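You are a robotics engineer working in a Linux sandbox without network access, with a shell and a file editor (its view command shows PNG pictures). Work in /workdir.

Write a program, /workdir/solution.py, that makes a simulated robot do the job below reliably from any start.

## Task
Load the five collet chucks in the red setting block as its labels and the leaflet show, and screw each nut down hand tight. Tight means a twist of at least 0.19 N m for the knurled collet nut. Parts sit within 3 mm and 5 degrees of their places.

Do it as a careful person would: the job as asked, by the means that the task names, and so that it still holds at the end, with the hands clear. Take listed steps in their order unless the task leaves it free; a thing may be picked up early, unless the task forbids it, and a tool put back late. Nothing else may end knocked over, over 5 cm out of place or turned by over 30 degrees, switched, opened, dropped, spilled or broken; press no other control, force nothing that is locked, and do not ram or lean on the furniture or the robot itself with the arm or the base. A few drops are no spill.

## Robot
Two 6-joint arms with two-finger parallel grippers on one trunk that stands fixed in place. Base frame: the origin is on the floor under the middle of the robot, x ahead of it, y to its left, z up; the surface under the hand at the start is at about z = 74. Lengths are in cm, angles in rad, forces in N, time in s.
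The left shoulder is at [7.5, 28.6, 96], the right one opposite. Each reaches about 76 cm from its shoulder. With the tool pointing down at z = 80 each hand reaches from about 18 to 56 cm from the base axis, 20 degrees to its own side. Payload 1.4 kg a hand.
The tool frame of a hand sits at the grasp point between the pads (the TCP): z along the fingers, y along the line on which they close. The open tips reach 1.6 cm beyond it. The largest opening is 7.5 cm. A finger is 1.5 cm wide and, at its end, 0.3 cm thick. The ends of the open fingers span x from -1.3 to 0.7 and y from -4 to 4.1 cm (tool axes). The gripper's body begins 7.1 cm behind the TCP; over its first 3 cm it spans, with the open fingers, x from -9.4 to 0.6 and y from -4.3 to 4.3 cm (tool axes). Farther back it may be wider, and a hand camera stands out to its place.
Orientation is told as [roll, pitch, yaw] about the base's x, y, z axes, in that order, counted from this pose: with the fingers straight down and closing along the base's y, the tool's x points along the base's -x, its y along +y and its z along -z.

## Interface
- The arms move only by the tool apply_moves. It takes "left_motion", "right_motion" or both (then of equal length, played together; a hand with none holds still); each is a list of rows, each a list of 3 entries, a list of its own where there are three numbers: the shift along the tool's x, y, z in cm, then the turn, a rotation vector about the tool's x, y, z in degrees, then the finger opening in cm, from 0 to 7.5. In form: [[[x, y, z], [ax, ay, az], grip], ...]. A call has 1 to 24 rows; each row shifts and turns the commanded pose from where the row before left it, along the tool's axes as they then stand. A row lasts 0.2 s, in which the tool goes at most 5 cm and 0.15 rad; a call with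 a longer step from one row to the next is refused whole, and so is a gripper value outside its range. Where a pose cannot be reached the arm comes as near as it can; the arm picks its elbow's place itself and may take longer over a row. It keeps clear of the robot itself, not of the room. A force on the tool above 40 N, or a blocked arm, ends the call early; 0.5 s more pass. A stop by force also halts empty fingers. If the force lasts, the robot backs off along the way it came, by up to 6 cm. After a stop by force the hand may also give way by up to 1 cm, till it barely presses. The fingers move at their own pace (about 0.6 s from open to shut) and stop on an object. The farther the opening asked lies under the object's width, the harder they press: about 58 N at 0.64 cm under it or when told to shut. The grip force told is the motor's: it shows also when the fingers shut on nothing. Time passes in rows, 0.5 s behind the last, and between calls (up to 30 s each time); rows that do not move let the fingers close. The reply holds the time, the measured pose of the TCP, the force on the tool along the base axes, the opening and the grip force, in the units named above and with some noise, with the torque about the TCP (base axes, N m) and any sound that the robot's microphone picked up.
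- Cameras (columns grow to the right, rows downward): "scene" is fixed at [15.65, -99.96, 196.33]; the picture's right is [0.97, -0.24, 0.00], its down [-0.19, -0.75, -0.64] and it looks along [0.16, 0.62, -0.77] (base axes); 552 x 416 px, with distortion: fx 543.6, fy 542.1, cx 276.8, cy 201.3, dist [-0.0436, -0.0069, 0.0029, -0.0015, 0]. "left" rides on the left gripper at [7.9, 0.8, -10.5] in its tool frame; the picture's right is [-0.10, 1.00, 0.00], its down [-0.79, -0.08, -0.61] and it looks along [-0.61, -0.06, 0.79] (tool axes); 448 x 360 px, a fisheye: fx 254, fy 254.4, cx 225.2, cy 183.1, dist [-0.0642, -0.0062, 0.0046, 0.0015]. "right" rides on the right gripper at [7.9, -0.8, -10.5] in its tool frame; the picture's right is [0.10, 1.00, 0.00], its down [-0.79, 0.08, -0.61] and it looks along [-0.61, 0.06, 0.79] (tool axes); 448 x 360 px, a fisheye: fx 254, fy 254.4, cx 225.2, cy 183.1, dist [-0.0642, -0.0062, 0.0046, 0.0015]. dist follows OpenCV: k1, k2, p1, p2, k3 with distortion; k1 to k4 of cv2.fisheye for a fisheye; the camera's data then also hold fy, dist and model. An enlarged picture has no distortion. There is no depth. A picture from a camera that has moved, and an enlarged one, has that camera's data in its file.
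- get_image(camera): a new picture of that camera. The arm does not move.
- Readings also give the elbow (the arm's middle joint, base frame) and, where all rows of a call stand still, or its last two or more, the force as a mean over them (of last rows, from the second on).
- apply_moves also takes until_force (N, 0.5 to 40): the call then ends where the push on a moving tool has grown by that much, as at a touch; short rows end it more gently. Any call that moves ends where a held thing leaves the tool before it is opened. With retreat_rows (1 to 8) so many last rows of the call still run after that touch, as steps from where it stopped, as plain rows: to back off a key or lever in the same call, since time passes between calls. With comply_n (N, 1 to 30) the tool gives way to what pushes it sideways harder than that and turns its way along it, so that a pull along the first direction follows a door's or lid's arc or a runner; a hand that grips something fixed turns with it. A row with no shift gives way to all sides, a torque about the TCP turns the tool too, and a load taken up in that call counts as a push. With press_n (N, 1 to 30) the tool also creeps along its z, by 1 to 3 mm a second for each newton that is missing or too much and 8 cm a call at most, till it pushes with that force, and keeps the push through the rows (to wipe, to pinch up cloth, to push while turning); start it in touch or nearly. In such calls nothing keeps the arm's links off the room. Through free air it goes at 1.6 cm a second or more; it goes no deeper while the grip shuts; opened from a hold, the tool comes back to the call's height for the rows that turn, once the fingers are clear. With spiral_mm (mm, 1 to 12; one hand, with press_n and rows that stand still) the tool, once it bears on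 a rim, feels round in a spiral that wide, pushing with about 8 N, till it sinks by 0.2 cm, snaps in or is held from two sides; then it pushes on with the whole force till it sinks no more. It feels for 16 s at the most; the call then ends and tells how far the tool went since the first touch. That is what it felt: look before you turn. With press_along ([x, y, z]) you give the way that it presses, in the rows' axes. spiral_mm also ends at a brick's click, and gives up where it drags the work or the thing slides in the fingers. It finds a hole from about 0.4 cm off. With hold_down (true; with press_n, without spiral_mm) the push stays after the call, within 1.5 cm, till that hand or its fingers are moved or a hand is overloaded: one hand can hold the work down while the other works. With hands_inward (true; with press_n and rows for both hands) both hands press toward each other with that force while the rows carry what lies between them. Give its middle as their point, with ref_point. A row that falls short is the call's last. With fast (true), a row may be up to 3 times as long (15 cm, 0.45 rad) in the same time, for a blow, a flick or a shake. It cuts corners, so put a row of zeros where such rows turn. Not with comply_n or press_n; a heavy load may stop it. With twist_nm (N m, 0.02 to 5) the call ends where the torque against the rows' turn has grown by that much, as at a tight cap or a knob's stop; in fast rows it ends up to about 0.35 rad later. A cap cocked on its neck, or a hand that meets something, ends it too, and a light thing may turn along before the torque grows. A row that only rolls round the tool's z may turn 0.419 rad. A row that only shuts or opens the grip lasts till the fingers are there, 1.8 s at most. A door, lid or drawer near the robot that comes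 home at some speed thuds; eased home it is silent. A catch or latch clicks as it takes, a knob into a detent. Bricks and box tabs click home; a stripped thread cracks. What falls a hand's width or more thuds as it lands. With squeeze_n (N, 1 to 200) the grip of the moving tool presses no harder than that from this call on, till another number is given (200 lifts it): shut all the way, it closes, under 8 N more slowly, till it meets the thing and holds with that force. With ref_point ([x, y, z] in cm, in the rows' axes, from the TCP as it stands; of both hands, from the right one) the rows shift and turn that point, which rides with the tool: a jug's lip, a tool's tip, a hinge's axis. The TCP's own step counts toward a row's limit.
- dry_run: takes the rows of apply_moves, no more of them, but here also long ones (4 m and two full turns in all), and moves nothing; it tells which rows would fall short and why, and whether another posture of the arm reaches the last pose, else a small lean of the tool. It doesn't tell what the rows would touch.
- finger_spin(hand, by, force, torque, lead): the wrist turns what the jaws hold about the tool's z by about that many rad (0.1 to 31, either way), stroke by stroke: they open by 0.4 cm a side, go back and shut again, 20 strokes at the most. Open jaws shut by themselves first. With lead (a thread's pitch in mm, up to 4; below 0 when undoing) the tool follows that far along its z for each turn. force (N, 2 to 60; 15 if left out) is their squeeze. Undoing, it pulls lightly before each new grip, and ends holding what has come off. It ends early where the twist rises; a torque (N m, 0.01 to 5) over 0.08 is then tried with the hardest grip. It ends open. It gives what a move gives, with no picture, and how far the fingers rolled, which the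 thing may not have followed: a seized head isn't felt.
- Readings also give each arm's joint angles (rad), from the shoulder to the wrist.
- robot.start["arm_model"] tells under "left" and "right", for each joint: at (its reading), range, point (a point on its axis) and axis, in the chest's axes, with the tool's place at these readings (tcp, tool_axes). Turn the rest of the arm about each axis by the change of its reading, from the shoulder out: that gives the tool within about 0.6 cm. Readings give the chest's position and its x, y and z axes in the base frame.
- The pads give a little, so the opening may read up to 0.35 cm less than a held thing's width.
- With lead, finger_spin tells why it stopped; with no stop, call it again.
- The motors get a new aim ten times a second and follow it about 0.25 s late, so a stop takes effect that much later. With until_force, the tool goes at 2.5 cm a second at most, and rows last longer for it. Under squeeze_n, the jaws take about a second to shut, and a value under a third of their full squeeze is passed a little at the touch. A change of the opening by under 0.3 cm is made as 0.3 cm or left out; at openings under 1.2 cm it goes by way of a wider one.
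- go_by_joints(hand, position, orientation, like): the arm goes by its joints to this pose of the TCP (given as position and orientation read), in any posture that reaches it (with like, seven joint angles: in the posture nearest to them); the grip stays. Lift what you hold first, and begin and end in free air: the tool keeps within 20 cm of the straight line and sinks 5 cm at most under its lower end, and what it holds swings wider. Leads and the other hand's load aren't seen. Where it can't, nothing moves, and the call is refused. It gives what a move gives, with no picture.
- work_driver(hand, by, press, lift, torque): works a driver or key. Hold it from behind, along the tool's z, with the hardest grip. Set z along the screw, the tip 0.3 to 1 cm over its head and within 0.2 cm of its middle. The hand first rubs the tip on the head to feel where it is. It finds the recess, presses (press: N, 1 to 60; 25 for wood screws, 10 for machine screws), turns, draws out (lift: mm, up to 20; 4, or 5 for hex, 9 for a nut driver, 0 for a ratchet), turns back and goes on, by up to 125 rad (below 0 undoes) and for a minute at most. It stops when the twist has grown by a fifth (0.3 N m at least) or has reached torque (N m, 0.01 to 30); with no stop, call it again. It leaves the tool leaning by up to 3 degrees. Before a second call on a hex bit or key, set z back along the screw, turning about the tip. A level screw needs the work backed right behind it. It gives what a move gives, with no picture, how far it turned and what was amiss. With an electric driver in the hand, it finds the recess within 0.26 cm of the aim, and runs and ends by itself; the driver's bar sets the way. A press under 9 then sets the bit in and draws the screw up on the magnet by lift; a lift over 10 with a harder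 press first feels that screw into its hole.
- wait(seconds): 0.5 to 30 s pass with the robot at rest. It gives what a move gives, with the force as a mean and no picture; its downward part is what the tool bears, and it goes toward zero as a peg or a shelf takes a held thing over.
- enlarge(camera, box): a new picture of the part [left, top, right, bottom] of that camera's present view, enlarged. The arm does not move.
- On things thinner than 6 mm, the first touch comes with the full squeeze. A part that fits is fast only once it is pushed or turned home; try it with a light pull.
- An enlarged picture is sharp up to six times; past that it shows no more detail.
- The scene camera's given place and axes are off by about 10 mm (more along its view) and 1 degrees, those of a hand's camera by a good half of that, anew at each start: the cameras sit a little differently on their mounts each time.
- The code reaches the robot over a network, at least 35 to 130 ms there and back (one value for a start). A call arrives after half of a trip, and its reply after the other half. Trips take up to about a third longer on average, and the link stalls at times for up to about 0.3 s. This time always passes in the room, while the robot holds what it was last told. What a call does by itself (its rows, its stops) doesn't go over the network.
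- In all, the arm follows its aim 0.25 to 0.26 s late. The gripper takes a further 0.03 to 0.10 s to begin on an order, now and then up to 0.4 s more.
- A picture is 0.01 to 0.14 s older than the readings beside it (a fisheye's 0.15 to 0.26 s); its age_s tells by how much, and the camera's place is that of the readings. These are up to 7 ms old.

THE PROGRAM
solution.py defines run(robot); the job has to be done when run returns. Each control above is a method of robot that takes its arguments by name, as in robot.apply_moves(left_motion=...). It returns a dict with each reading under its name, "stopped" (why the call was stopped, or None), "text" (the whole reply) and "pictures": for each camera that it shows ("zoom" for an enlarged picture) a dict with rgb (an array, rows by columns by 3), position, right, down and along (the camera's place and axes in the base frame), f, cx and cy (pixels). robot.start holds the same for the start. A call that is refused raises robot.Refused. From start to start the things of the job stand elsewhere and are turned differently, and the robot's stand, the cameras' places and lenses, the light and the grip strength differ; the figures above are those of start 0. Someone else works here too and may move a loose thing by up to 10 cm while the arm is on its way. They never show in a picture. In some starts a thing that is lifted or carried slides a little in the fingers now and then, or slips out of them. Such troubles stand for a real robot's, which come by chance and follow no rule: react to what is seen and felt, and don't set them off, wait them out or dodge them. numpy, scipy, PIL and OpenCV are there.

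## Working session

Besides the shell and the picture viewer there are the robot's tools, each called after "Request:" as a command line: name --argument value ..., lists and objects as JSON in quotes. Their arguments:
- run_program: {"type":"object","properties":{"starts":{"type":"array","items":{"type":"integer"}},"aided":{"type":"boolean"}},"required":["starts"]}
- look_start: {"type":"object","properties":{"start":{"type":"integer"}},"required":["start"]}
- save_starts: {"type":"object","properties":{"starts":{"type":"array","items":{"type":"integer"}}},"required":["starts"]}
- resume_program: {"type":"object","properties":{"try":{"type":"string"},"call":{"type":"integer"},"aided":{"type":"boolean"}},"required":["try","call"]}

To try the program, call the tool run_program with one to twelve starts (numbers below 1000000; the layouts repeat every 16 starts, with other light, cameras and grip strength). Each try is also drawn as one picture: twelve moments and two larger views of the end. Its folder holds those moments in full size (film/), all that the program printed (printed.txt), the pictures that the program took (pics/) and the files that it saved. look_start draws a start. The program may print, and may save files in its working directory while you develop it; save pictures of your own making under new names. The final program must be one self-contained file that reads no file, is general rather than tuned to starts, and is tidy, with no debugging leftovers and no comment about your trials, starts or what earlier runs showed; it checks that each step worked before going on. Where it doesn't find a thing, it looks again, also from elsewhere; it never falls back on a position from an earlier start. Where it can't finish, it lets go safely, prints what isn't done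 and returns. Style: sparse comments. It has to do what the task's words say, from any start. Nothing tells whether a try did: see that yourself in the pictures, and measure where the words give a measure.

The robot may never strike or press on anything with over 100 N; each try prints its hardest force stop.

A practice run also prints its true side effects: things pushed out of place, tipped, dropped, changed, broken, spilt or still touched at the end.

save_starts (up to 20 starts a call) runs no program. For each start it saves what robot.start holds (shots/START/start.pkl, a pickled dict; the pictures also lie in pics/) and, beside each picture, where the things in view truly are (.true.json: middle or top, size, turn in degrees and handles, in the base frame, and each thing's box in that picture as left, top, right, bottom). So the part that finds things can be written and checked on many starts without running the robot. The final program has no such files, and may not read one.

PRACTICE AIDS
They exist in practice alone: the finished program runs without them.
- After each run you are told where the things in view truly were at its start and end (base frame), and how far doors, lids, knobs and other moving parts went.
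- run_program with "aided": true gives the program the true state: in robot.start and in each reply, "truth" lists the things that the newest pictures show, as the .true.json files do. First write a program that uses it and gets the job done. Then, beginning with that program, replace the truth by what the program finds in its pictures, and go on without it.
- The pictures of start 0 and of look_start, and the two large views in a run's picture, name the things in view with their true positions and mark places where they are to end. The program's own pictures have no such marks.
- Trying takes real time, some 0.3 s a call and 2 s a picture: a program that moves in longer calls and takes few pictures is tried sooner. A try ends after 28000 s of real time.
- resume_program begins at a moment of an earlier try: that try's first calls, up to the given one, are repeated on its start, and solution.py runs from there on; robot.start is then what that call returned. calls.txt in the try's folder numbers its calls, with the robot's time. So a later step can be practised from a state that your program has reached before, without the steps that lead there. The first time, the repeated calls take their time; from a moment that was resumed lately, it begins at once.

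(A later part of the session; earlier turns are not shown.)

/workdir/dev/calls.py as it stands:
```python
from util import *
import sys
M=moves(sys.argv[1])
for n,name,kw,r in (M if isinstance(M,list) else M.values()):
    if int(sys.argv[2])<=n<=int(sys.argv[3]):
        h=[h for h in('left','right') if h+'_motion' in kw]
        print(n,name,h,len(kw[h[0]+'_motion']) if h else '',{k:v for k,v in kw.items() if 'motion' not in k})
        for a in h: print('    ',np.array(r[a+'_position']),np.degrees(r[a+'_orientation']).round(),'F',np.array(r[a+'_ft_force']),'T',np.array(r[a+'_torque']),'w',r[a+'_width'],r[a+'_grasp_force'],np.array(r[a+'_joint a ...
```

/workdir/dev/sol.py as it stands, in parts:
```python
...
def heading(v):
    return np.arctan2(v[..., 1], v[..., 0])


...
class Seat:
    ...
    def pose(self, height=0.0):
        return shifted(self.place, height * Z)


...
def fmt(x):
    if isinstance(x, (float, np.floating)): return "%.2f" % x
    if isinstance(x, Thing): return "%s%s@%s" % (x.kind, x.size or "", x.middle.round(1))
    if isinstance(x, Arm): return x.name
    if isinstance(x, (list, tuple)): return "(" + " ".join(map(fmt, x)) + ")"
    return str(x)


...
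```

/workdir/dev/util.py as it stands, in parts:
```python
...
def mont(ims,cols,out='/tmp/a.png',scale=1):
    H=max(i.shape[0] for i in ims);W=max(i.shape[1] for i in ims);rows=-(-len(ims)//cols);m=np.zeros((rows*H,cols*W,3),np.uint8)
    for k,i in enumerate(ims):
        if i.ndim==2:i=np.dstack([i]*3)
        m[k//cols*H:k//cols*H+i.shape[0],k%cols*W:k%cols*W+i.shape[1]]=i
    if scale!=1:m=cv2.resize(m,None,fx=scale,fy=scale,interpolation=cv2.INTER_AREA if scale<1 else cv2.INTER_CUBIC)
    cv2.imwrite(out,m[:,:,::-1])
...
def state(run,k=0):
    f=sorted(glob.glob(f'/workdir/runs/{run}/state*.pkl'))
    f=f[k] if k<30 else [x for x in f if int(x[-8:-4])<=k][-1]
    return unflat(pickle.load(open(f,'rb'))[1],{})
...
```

```bash
cd /workdir; grep -n "left the tool" runs/022_*/log.txt | grep " call " | cut -c1-130; cd dev; python3 calls.py 022_start68 93 104 | cut -c1-200; python3 - <<'E'
from util import *
for k in (0,1,2,3,4,8,12,20):
    s=state('022_start68',k)
    print(k,[ (fmt(t), round(np.degrees(heading(t.pose[:3,0])))) for t in s['things'][:4]])
F=sorted(glob.glob('/workdir/runs/022_start68/film/*.png'));print([f[-12:] for f in F])
ims=[cv2.imread(f)[...,::-1][:,60:580] for f in F]
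mont([ims[i] for i in (0,1,2,3,4,5)],3)
E
```

```text
runs/022_start62/log.txt:483:  call 1060 apply_moves {'twist_nm': 0.35} -> stopped in row 20 (left hand): the held thing left the 
runs/022_start65/log.txt:56:  call 170 apply_moves {} -> stopped in row 4 (left hand): the held thing left the tool; the commanded
runs/022_start65/log.txt:441:  call 923 apply_moves {} -> stopped in row 8 (left hand): the held thing left the tool; the commande
runs/022_start66/log.txt:525:  call 1152 apply_moves {'twist_nm': 0.35} -> stopped in row 16 (left hand): the held thing left the 
runs/022_start66/log.txt:648:  call 1500 apply_moves {'squeeze_n': 32} -> stopped in row 1 (right hand): the held thing left the t
runs/022_start68/log.txt:39:  call 98 apply_moves {} -> stopped in row 3 (right hand): the held thing left the tool; the commanded
runs/022_start68/log.txt:189:  call 528 apply_moves {} -> stopped in row 14 (left hand): the held thing left the tool; the command
runs/022_start68/log.txt:202:  call 603 apply_moves {} -> stopped in row 5 (left hand): the held thing left the tool; the commande
runs/022_start71/log.txt:745:  call 2119 apply_moves {'twist_nm': 0.35} -> stopped in row 22 (right hand): the held thing left the
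runs/022_start73/log.txt:531:  call 1161 apply_moves {'squeeze_n': 32} -> stopped in row 1 (left hand): the held thing left the to
runs/022_start75/log.txt:193:  call 440 apply_moves {} -> stopped in row 1 (right hand): the held thing left the tool; the command
94 apply_moves ['right'] 4 {}
     [43.91  8.78 77.79] [  1. -47.  32.] F [-0.8 -0.8  0.6] T [-0.06  0.02 -0.04] w 5.8 0.0 [ 0.84  0.81  0.    1.73 -0.2   1.75  0.19] 
95 apply_moves ['right'] 5 {}
     [44.73  9.13 76.85] [  2. -47.  32.] F [-0.3  0.1  0.5] T [-0.05  0.02 -0.02] w 5.8 0.0 [ 0.83  0.85  0.    1.68 -0.2   1.74  0.18] 
96 apply_moves ['right'] 1 {'squeeze_n': 200}
     [44.75  9.14 76.82] [  1. -47.  32.] F [-0.9 -2.7  0.8] T [ 0.07 -0.11  0.02] w 4.54 57.4 [ 0.83  0.86  0.    1.68 -0.2   1.75  0.19] 
97 apply_moves ['right'] 8 {}
     [44.97  9.25 77.13] [  1. -47.  32.] F [-3.3 -2.3 -4.6] T [ 0.01 -0.03 -0.02] w 4.54 56.8 [ 0.83  0.85  0.    1.68 -0.2   1.74  0.19] 
98 apply_moves ['right'] 3 {}
     [46.83 11.27 83.2 ] [  5. -55.  29.] F [ 0.8  0.9 -0.8] T [-0.07  0.07  0.04] w 0.0 0.0 [ 0.83  0.77  0.    1.65 -0.22  1.75  0.19] stopped in row 3 (right hand): the held thing left
99 wait []  {'seconds': 0.5}
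100 apply_moves ['right'] 9 {}
     [44.77  9.26 79.44] [  2. -48.  32.] F [-4.1 -5.6  3.3] T [ 0.06 -0.04  0.05] w 0.0 39.4 [ 0.83  0.79  0.    1.69 -0.15  1.74  0.19] 
101 apply_moves ['right'] 1 {}
     [44.77  9.34 79.51] [  2. -48.  31.] F [ 0.  -0.2  2.2] T [ 0.01 -0.01  0.04] w 0.79 0.0 [ 0.83  0.79  0.    1.69 -0.16  1.74  0.19] 
102 apply_moves ['right'] 6 {}
     [41.52  6.38 80.54] [ -0. -41.  33.] F [ 3.4  1.8 -5.3] T [ 0.12 -0.11  0.02] w 0.79 0.0 [ 0.84  0.67  0.    1.78 -0.01  1.74  0.19] 
103 apply_moves ['left'] 12 {}
     [46.65 16.79 92.19] [-13. -20. -17.] F [2.7 0.4 1.2] T [ 0.04  0.05 -0.01] w 7.49 0.0 [ 0.23  0.47  0.    1.48  0.86  1.32 -0.07] 
0 [('block@[56.8  0.4 78.2]', 0), ('rack@[41.7 30.5 77.9]', 0), ('stand@[ 53.9 -34.   75.3]', 5), ('strip@[ 46.4 -28.8  75. ]', 1)]
1 [('block@[56.8  0.4 78.2]', 0), ('rack@[41.7 30.5 77.9]', 0), ('stand@[ 53.9 -34.   75.3]', 5), ('strip@[ 46.4 -28.8  75. ]', 1)]
2 [('block@[56.8  0.4 78.2]', 0), ('rack@[41.7 30.5 77.9]', 0), ('stand@[ 54.1 -33.9  75.3]', 5), ('strip@[ 46.5 -28.7  75. ]', 0)]
3 [('block@[56.8  0.4 78.2]', 0), ('rack@[41.7 30.5 77.9]', 0), ('stand@[ 54.1 -33.9  75.3]', 5), ('strip@[ 46.5 -28.7  75. ]', 0)]
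4 [('block@[56.8  0.4 78.2]', 0), ('rack@[41.7 30.5 77.9]', 0), ('stand@[ 54.1 -33.9  75.3]', 5), ('strip@[ 46.5 -28.7  75. ]', 0)]
8 [('block@[56.8  0.4 78.2]', 0), ('rack@[41.7 30.5 77.9]', 0), ('stand@[ 54.1 -33.9  75.3]', 5), ('strip@[ 46.5 -28.7  75. ]', 0)]
12 [('block@[56.8  0.4 78.2]', 0), ('rack@[41.7 30.5 77.9]', 0), ('stand@[ 54.1 -33.9  75.3]', 5), ('strip@[ 46.5 -28.7  75. ]', 0)]
20 [('block@[56.8  0.4 78.2]', 0), ('rack@[41.7 30.4 77.9]', 0), ('stand@[ 52.8 -29.2  74.7]', 1), ('strip@[ 46.1 -28.7  75. ]', 0)]
['lm/00_0s.png', 'm/01_72s.png', '/02_136s.png', '/03_249s.png', '/04_394s.png', '/05_602s.png', '/06_881s.png', '07_1092s.png', '08_1347s.png', '09_1748s.png', '10_2148s.png', '11_2620s.png']
```

View /tmp/a.png

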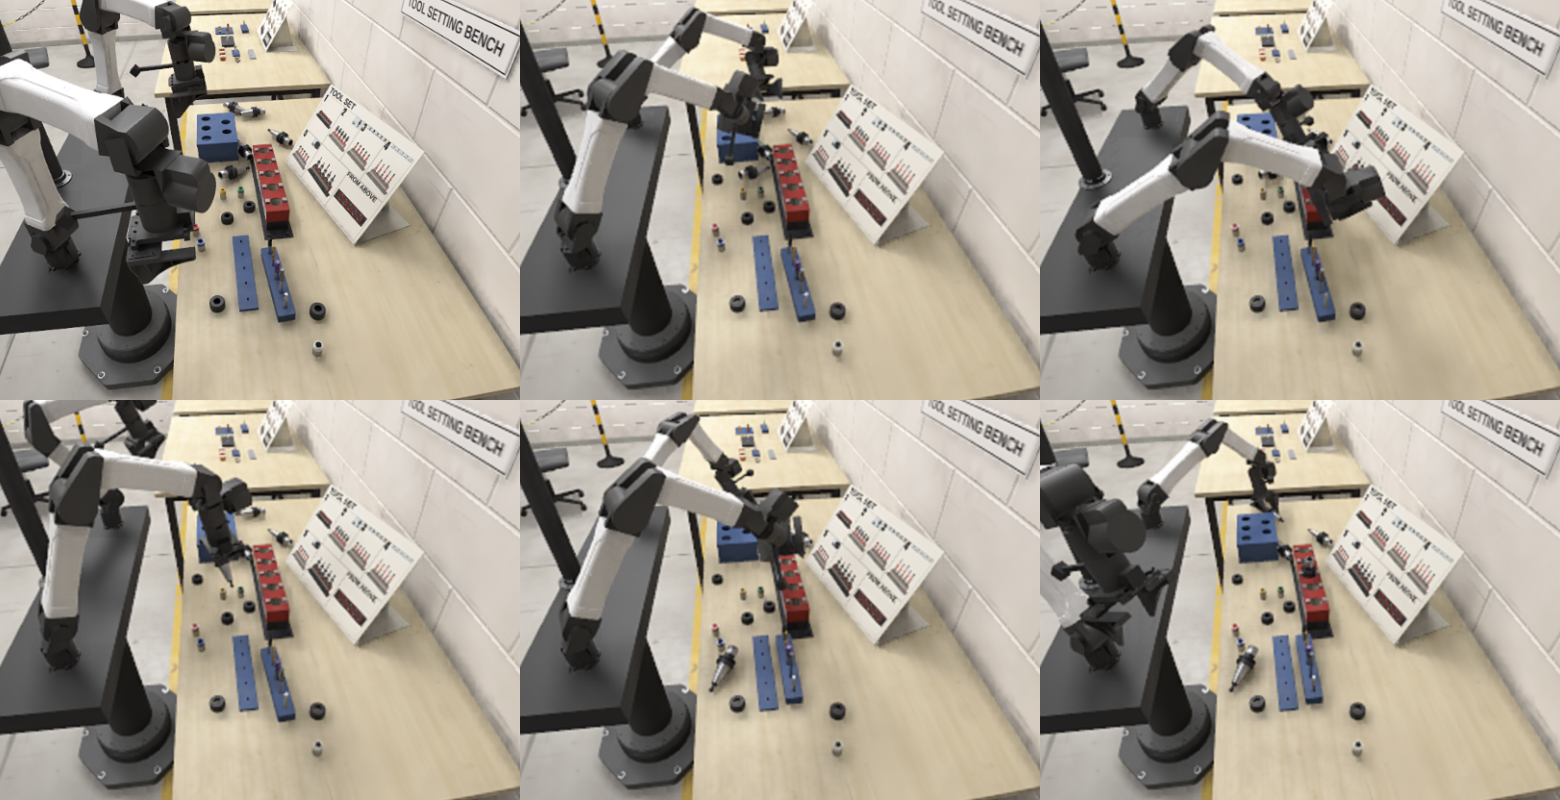

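```bash
cd /workdir; awk -F'[][ ]' '($2>=490 && $2<=530) || /call 51[0-9]/' runs/022_start73/log.txt | cut -c1-200; cd dev; python3 calls.py 022_start73 508 518 | cut -c1-200; cd ..;  awk -F'[][ ]' '($2>=765 && $2<=840)' runs/022_start63/log.txt | cut -c1-200
```

```text
[490 t718 r1334 c75] n101_guide 0.75
[490 t718 r1334 c75] n102_hold 0.79 [0.12 0.13 0.1 ] [-0.43  0.32 -0.  ]
[493 t722 r1340 c75] steer 2 [-0.07  0.11  0.1 ] [0.63 0.06 0.  ]
[495 t722 r1344 c75] n103_guide 0.75
[495 t722 r1344 c75] n104_hold 0.88 [-0.01 -0.02 -0.05] [-0.36  0.92  0.01]
[497 t725 r1349 c75] steer 1 [-0.    0.02 -0.25] [ 0.52 -0.09  0.  ]
[499 t727 r1352 c75] steer 1 [0.02 0.03 0.02] [0.44 0.02 0.  ]
[502 t730 r1357 c75] SAVED 
[504 t730 r1361 c75] n105_locate 0.82 0.87 [0.03 0.01 0.06] [0.01 0.   1.  ]
[504 t730 r1361 c75] SAVED 
[504 t730 r1361 c76] MOVE collet6@[ 54.  -22.7  76.7] right 4.05 to None [37.54  0.11 74.  ] 3.75 0.00
  call 514 apply_moves {} -> stopped in row 5 (right hand): the arm was blocked (hand on something outside); the commanded pose is now the measured one
[514 t745 r1382 c76] TROUBLE stopped in row 5 (right hand): the arm was blocked (hand on something outside); the commanded pose is now the measured one
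[514 t745 r1382 c76] SAVED 
[514 t745 r1382 c76] MOVE collet6@[ 54.  -22.7  76.7] right 4.05 to None [46.53 -8.21 74.  ] 3.75 0.00
[523 t754 r1394 c77] closed 1.83 1.95 [ 0.08 -0.04  0.22 -0.    0.   -0.  ]
[527 t762 r1409 c77] n106_hold 0.91 [0.01 0.23 0.2 ] [-3.34  0.31 -0.02]
[529 t765 r1412 c77] steer 1 [-0.    0.12 -0.3 ] [ 0.21 -0.28  0.  ]
508 apply_moves ['right'] 3 {}
     [ 54.59 -22.52  83.12] [  -0.    0. -100.] F [ 1.8 -0.4 11.7] T [0.08 0.25 0.02] w 3.16 0.9 [0.07 0.94 0.   1.05 1.16 1.57 1.8 ] 
509 apply_moves ['right'] 3 {}
     [ 54.58 -22.41  83.04] [  -0.    0. -100.] F [-0.7 -0.7 16. ] T [0.04 0.27 0.02] w 3.16 1.5 [0.07 0.94 0.   1.05 1.16 1.57 1.8 ] 
511 apply_moves ['right'] 3 {}
     [ 54.55 -22.43  82.95] [   0.    0. -100.] F [-7.  -1.9 18.6] T [0.11 0.3  0.02] w 3.16 1.5 [0.07 0.93 0.   1.07 1.14 1.57 1.8 ] 
512 apply_moves ['right'] 3 {}
     [ 54.57 -22.41  82.9 ] [ -0.  -0. -99.] F [-6.3 -2.6 22.8] T [0.29 0.35 0.04] w 3.16 1.5 [0.07 0.94 0.   1.06 1.15 1.57 1.8 ] 
513 apply_moves ['right'] 3 {}
     [ 54.57 -22.41  82.82] [ -1.  -0. -99.] F [-6.7 -3.4 25.3] T [0.3  0.4  0.07] w 3.16 2.4 [0.07 0.95 0.   1.04 1.16 1.58 1.8 ] 
514 apply_moves ['right'] 5 {}
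     [ 53.99 -22.32  83.26] [ -1.   1. -99.] F [ 1.4 -0.2  2.2] T [ 0.07  0.05 -0.01] w 3.12 0.2 [0.07 0.92 0.   1.08 1.16 1.55 1.8 ] stopped in row 5 (right hand): the arm was blocked
515 apply_moves ['right'] 3 {}
     [ 54.74 -22.87  82.45] [ -0.  -2. -99.] F [-8.4 -0.9  0.3] T [ 0.04 -0.05  0.03] w 3.12 0.0 [0.07 0.96 0.   1.03 1.16 1.61 1.8 ] 
517 apply_moves ['right'] 3 {}
     [ 54.49 -22.67  81.58] [  -1.   -2. -100.] F [ 3.2 -0.3  0.7] T [-0.02  0.06  0.  ] w 3.12 0.1 [0.07 0.96 0.   1.07 1.13 1.6  1.81] 
[766 t1018 r1962 c67] n158_hold 0.95 [ 0.05 -0.19 -0.27] [-0.39  1.24 -0.01]
[768 t1021 r1968 c67] steer 1 [-0.05  0.07  0.07] [-0.55  0.51  0.  ]
[769 t1022 r1972 c67] steer 0 [-0.04  0.06  0.08] [-0.64  0.6   0.  ]
[773 t1026 r1981 c67] MOVE collet6@[40.7 14.5 75.9] left 0.76 to 6 [57.07 12.91 85.  ] 2.98 40.00
[777 t1038 r1998 c67] n159_pregrasp 0.90 [-0.02  0.09  0.03]
[780 t1040 r2004 c67] n160_pregrasp 0.91 [ 0.14 -0.07  0.03]
[780 t1040 r2004 c67] TROUBLE the collet is of another size
[780 t1040 r2004 c67] SAVED 
[781 t1042 r2008 c68] watch 22.27 62.53
[783 t1045 r2014 c68] watch 23.08 67.83
[785 t1050 r2024 c68] watch 29.52 15.98
[786 t1050 r2027 c68] n161_inspect [40.83 14.57 76.  ] (collet6@[40.7 14.6 75.8]) (0.79) () ()
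[786 t1050 r2027 c68] SAVED 
[786 t1050 r2027 c68] MOVE collet6@[40.7 14.6 75.8] left 2.17 to 6 [57.07 12.91 85.  ] 3.29 30.00
[790 t1062 r2038 c68] n162_pregrasp 0.93 [-0.04 -0.13  0.02]
[794 t1066 r2043 c68] n163_pregrasp 0.92 [ 0.09 -0.06  0.08]
[799 t1071 r2051 c68] closed 1.84 1.95 [-0.09 -0.09 -0.    0.    0.    0.  ]
[802 t1080 r2073 c68] watch 25.36 26.83
[804 t1080 r2079 c69] n164_guide 0.36
[804 t1080 r2080 c69] n165_hold 0.64 [ 0.1  -0.02 -0.09] [ 0.87 -0.56 -0.01]
[807 t1084 r2088 c69] steer 2 [0.15 0.03 0.25] [0.38 0.63 0.  ]
[809 t1084 r2093 c69] n166_guide 0.40
[809 t1084 r2093 c69] n167_hold 0.68 [-0.13  0.05 -0.  ] [-0.53  0.57 -0.01]
[811 t1087 r2101 c69] steer 1 [ 0.46 -0.23  1.17] [0.76 1.82 0.  ]
[814 t1089 r2110 c69] n168_guide 0.36
[814 t1089 r2110 c69] n169_hold 0.59 [ 0.25 -0.24 -0.16] [ 2.15 -1.36  0.02]
[817 t1093 r2118 c69] steer 2 [0.05 0.14 0.12] [-0.11  0.16  0.  ]
[819 t1093 r2121 c69] n170_guide 0.38
[819 t1093 r2121 c69] n171_hold 0.75 [-0.02 -0.07  0.01] [-0.65  0.9  -0.03]
[821 t1096 r2126 c69] steer 1 [ 0.39 -0.15  1.  ] [0.17 1.9  0.  ]
[824 t1098 r2132 c69] n172_guide 0.35
[824 t1098 r2132 c69] n173_hold 0.75 [ 0.    0.23 -0.09] [-1.85  1.44 -0.  ]
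[826 t1100 r2135 c69] steer 1 [ 0.07 -0.06  0.01] [0.11 0.48 0.  ]
[828 t1100 r2139 c70] n174_guide 0.39
[828 t1100 r2139 c70] n175_hold 0.77 [ 0.08 -0.19  0.13] [ 1.85 -1.31  0.01]
[830 t1103 r2144 c70] steer 1 [-0.06 -0.03  0.15] [ 0.57 -0.48  0.  ]
[832 t1103 r2148 c70] n176_guide 0.39
[832 t1103 r2148 c70] n177_hold 0.70 [-0.05  0.04 -0.03] [ 0.36 -0.42  0.01]
[834 t1106 r2154 c70] steer 1 [0.45 0.02 1.05] [0.58 1.26 0.  ]
[837 t1108 r2162 c70] n178_guide 0.37
[837 t1108 r2162 c70] n179_hold 0.86 [-0.06  0.15 -0.03] [-1.97  1.29 -0.03]
[838 t1109 r2166 c70] steer 0 [0.08 0.   0.12] [-0.29  0.23  0.  ]
[840 t1109 r2170 c70] n180_guide 0.42
[840 t1109 r2170 c70] n181_hold 0.81 [ 0.08 -0.21  0.06] [ 0.51 -0.51 -0.01]
```

```bash
cd /workdir/dev; python3 calls.py 022_start73 504 524 | cut -c1-170 | head -12; ls ../runs/022_start73/pics | grep -E "^5(0[5-9]|1[0-9]|2[0-2])_.*png"; python3 - <<'E'
from util import *
F=[f for f in sorted(glob.glob('/workdir/runs/022_start73/pics/*.png')) if 505<=int(os.path.basename(f).split('_')[0])<=521]
ims=[cv2.imread(f)[...,::-1] for f in F]
ims+=[cv2.imread(glob.glob('/workdir/runs/022_start63/n160*.jpg')[0])[...,::-1]]
mont(ims,3)
s=state('022_start73',504)
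for t in s['things']: print(fmt(t),end=' ')
E
```

```text
505 apply_moves ['right'] 21 {}
     [ 54.21 -22.48  83.85] [ -1.  -2. -99.] F [-3.   0.1 -0.4] T [0.01 0.03 0.01] w 3.12 0.1 [0.08 0.93 0.   1.04 1.2  1.6  1.81] 
507 apply_moves ['right'] 4 {}
     [ 54.6  -22.53  83.22] [  -0.   -1. -100.] F [-0.3  0.   5. ] T [0.01 0.1  0.01] w 3.12 0.7 [0.07 0.94 0.   1.04 1.17 1.58 1.81] 
508 apply_moves ['right'] 3 {}
     [ 54.59 -22.52  83.12] [  -0.    0. -100.] F [ 1.8 -0.4 11.7] T [0.08 0.25 0.02] w 3.16 0.9 [0.07 0.94 0.   1.05 1.16 1.57 1.8 ] 
509 apply_moves ['right'] 3 {}
     [ 54.58 -22.41  83.04] [  -0.    0. -100.] F [-0.7 -0.7 16. ] T [0.04 0.27 0.02] w 3.16 1.5 [0.07 0.94 0.   1.05 1.16 1.57 1.8 ] 
511 apply_moves ['right'] 3 {}
     [ 54.55 -22.43  82.95] [   0.    0. -100.] F [-7.  -1.9 18.6] T [0.11 0.3  0.02] w 3.16 1.5 [0.07 0.93 0.   1.07 1.14 1.57 1.8 ] 
512 apply_moves ['right'] 3 {}
     [ 54.57 -22.41  82.9 ] [ -0.  -0. -99.] F [-6.3 -2.6 22.8] T [0.29 0.35 0.04] w 3.16 1.5 [0.07 0.94 0.   1.06 1.15 1.57 1.8 ] 
506_zoom.png
507_zoom.png
511_zoom.png
512_zoom.png
518_zoom.png
519_zoom.png
522_zoom.png
block@[55.8 -5.1 78.2] rack@[40.7 25.  77.9] stand@[ 58.  -37.2  75.3] strip@[ 45.3 -34.3  75. ] leaflet@[83.  -5.4 86.7] cutter6@[ 57.5 -33.2  79.1] cutter9@[ 58.6 -41.1  79.7] cutter8@[ 59.2 -45.   78. ] cutter12@[ 58.1 -37.2  78.6] cutter10@[ 56.9 -29.2  78.4] chuck@[ 55.8 -17.9  81. ] chuck@[55.8  7.7 81. ] chuck@[55.8 -5.1 81. ] chuck@[55.8  1.3 81. ] chuck@[ 55.8 -11.5  81. ] nut@[ 35.5 -22.4  75.2] nut@[ 35.5 -41.9  75.2] nut@[32.3 -0.3 75.3] nut@[ 35.6 -47.8  75.2] nut@[ 65.4 -23.7  75.2] collet6@[ 54.  -22.7  76.7] collet8@[55.8  1.3 86.8] collet10@[ 55.8 -11.5  86.8] collet12@[ 55.8 -17.9  86.8] collet9@[55.8 -5.1 86.8] 
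```

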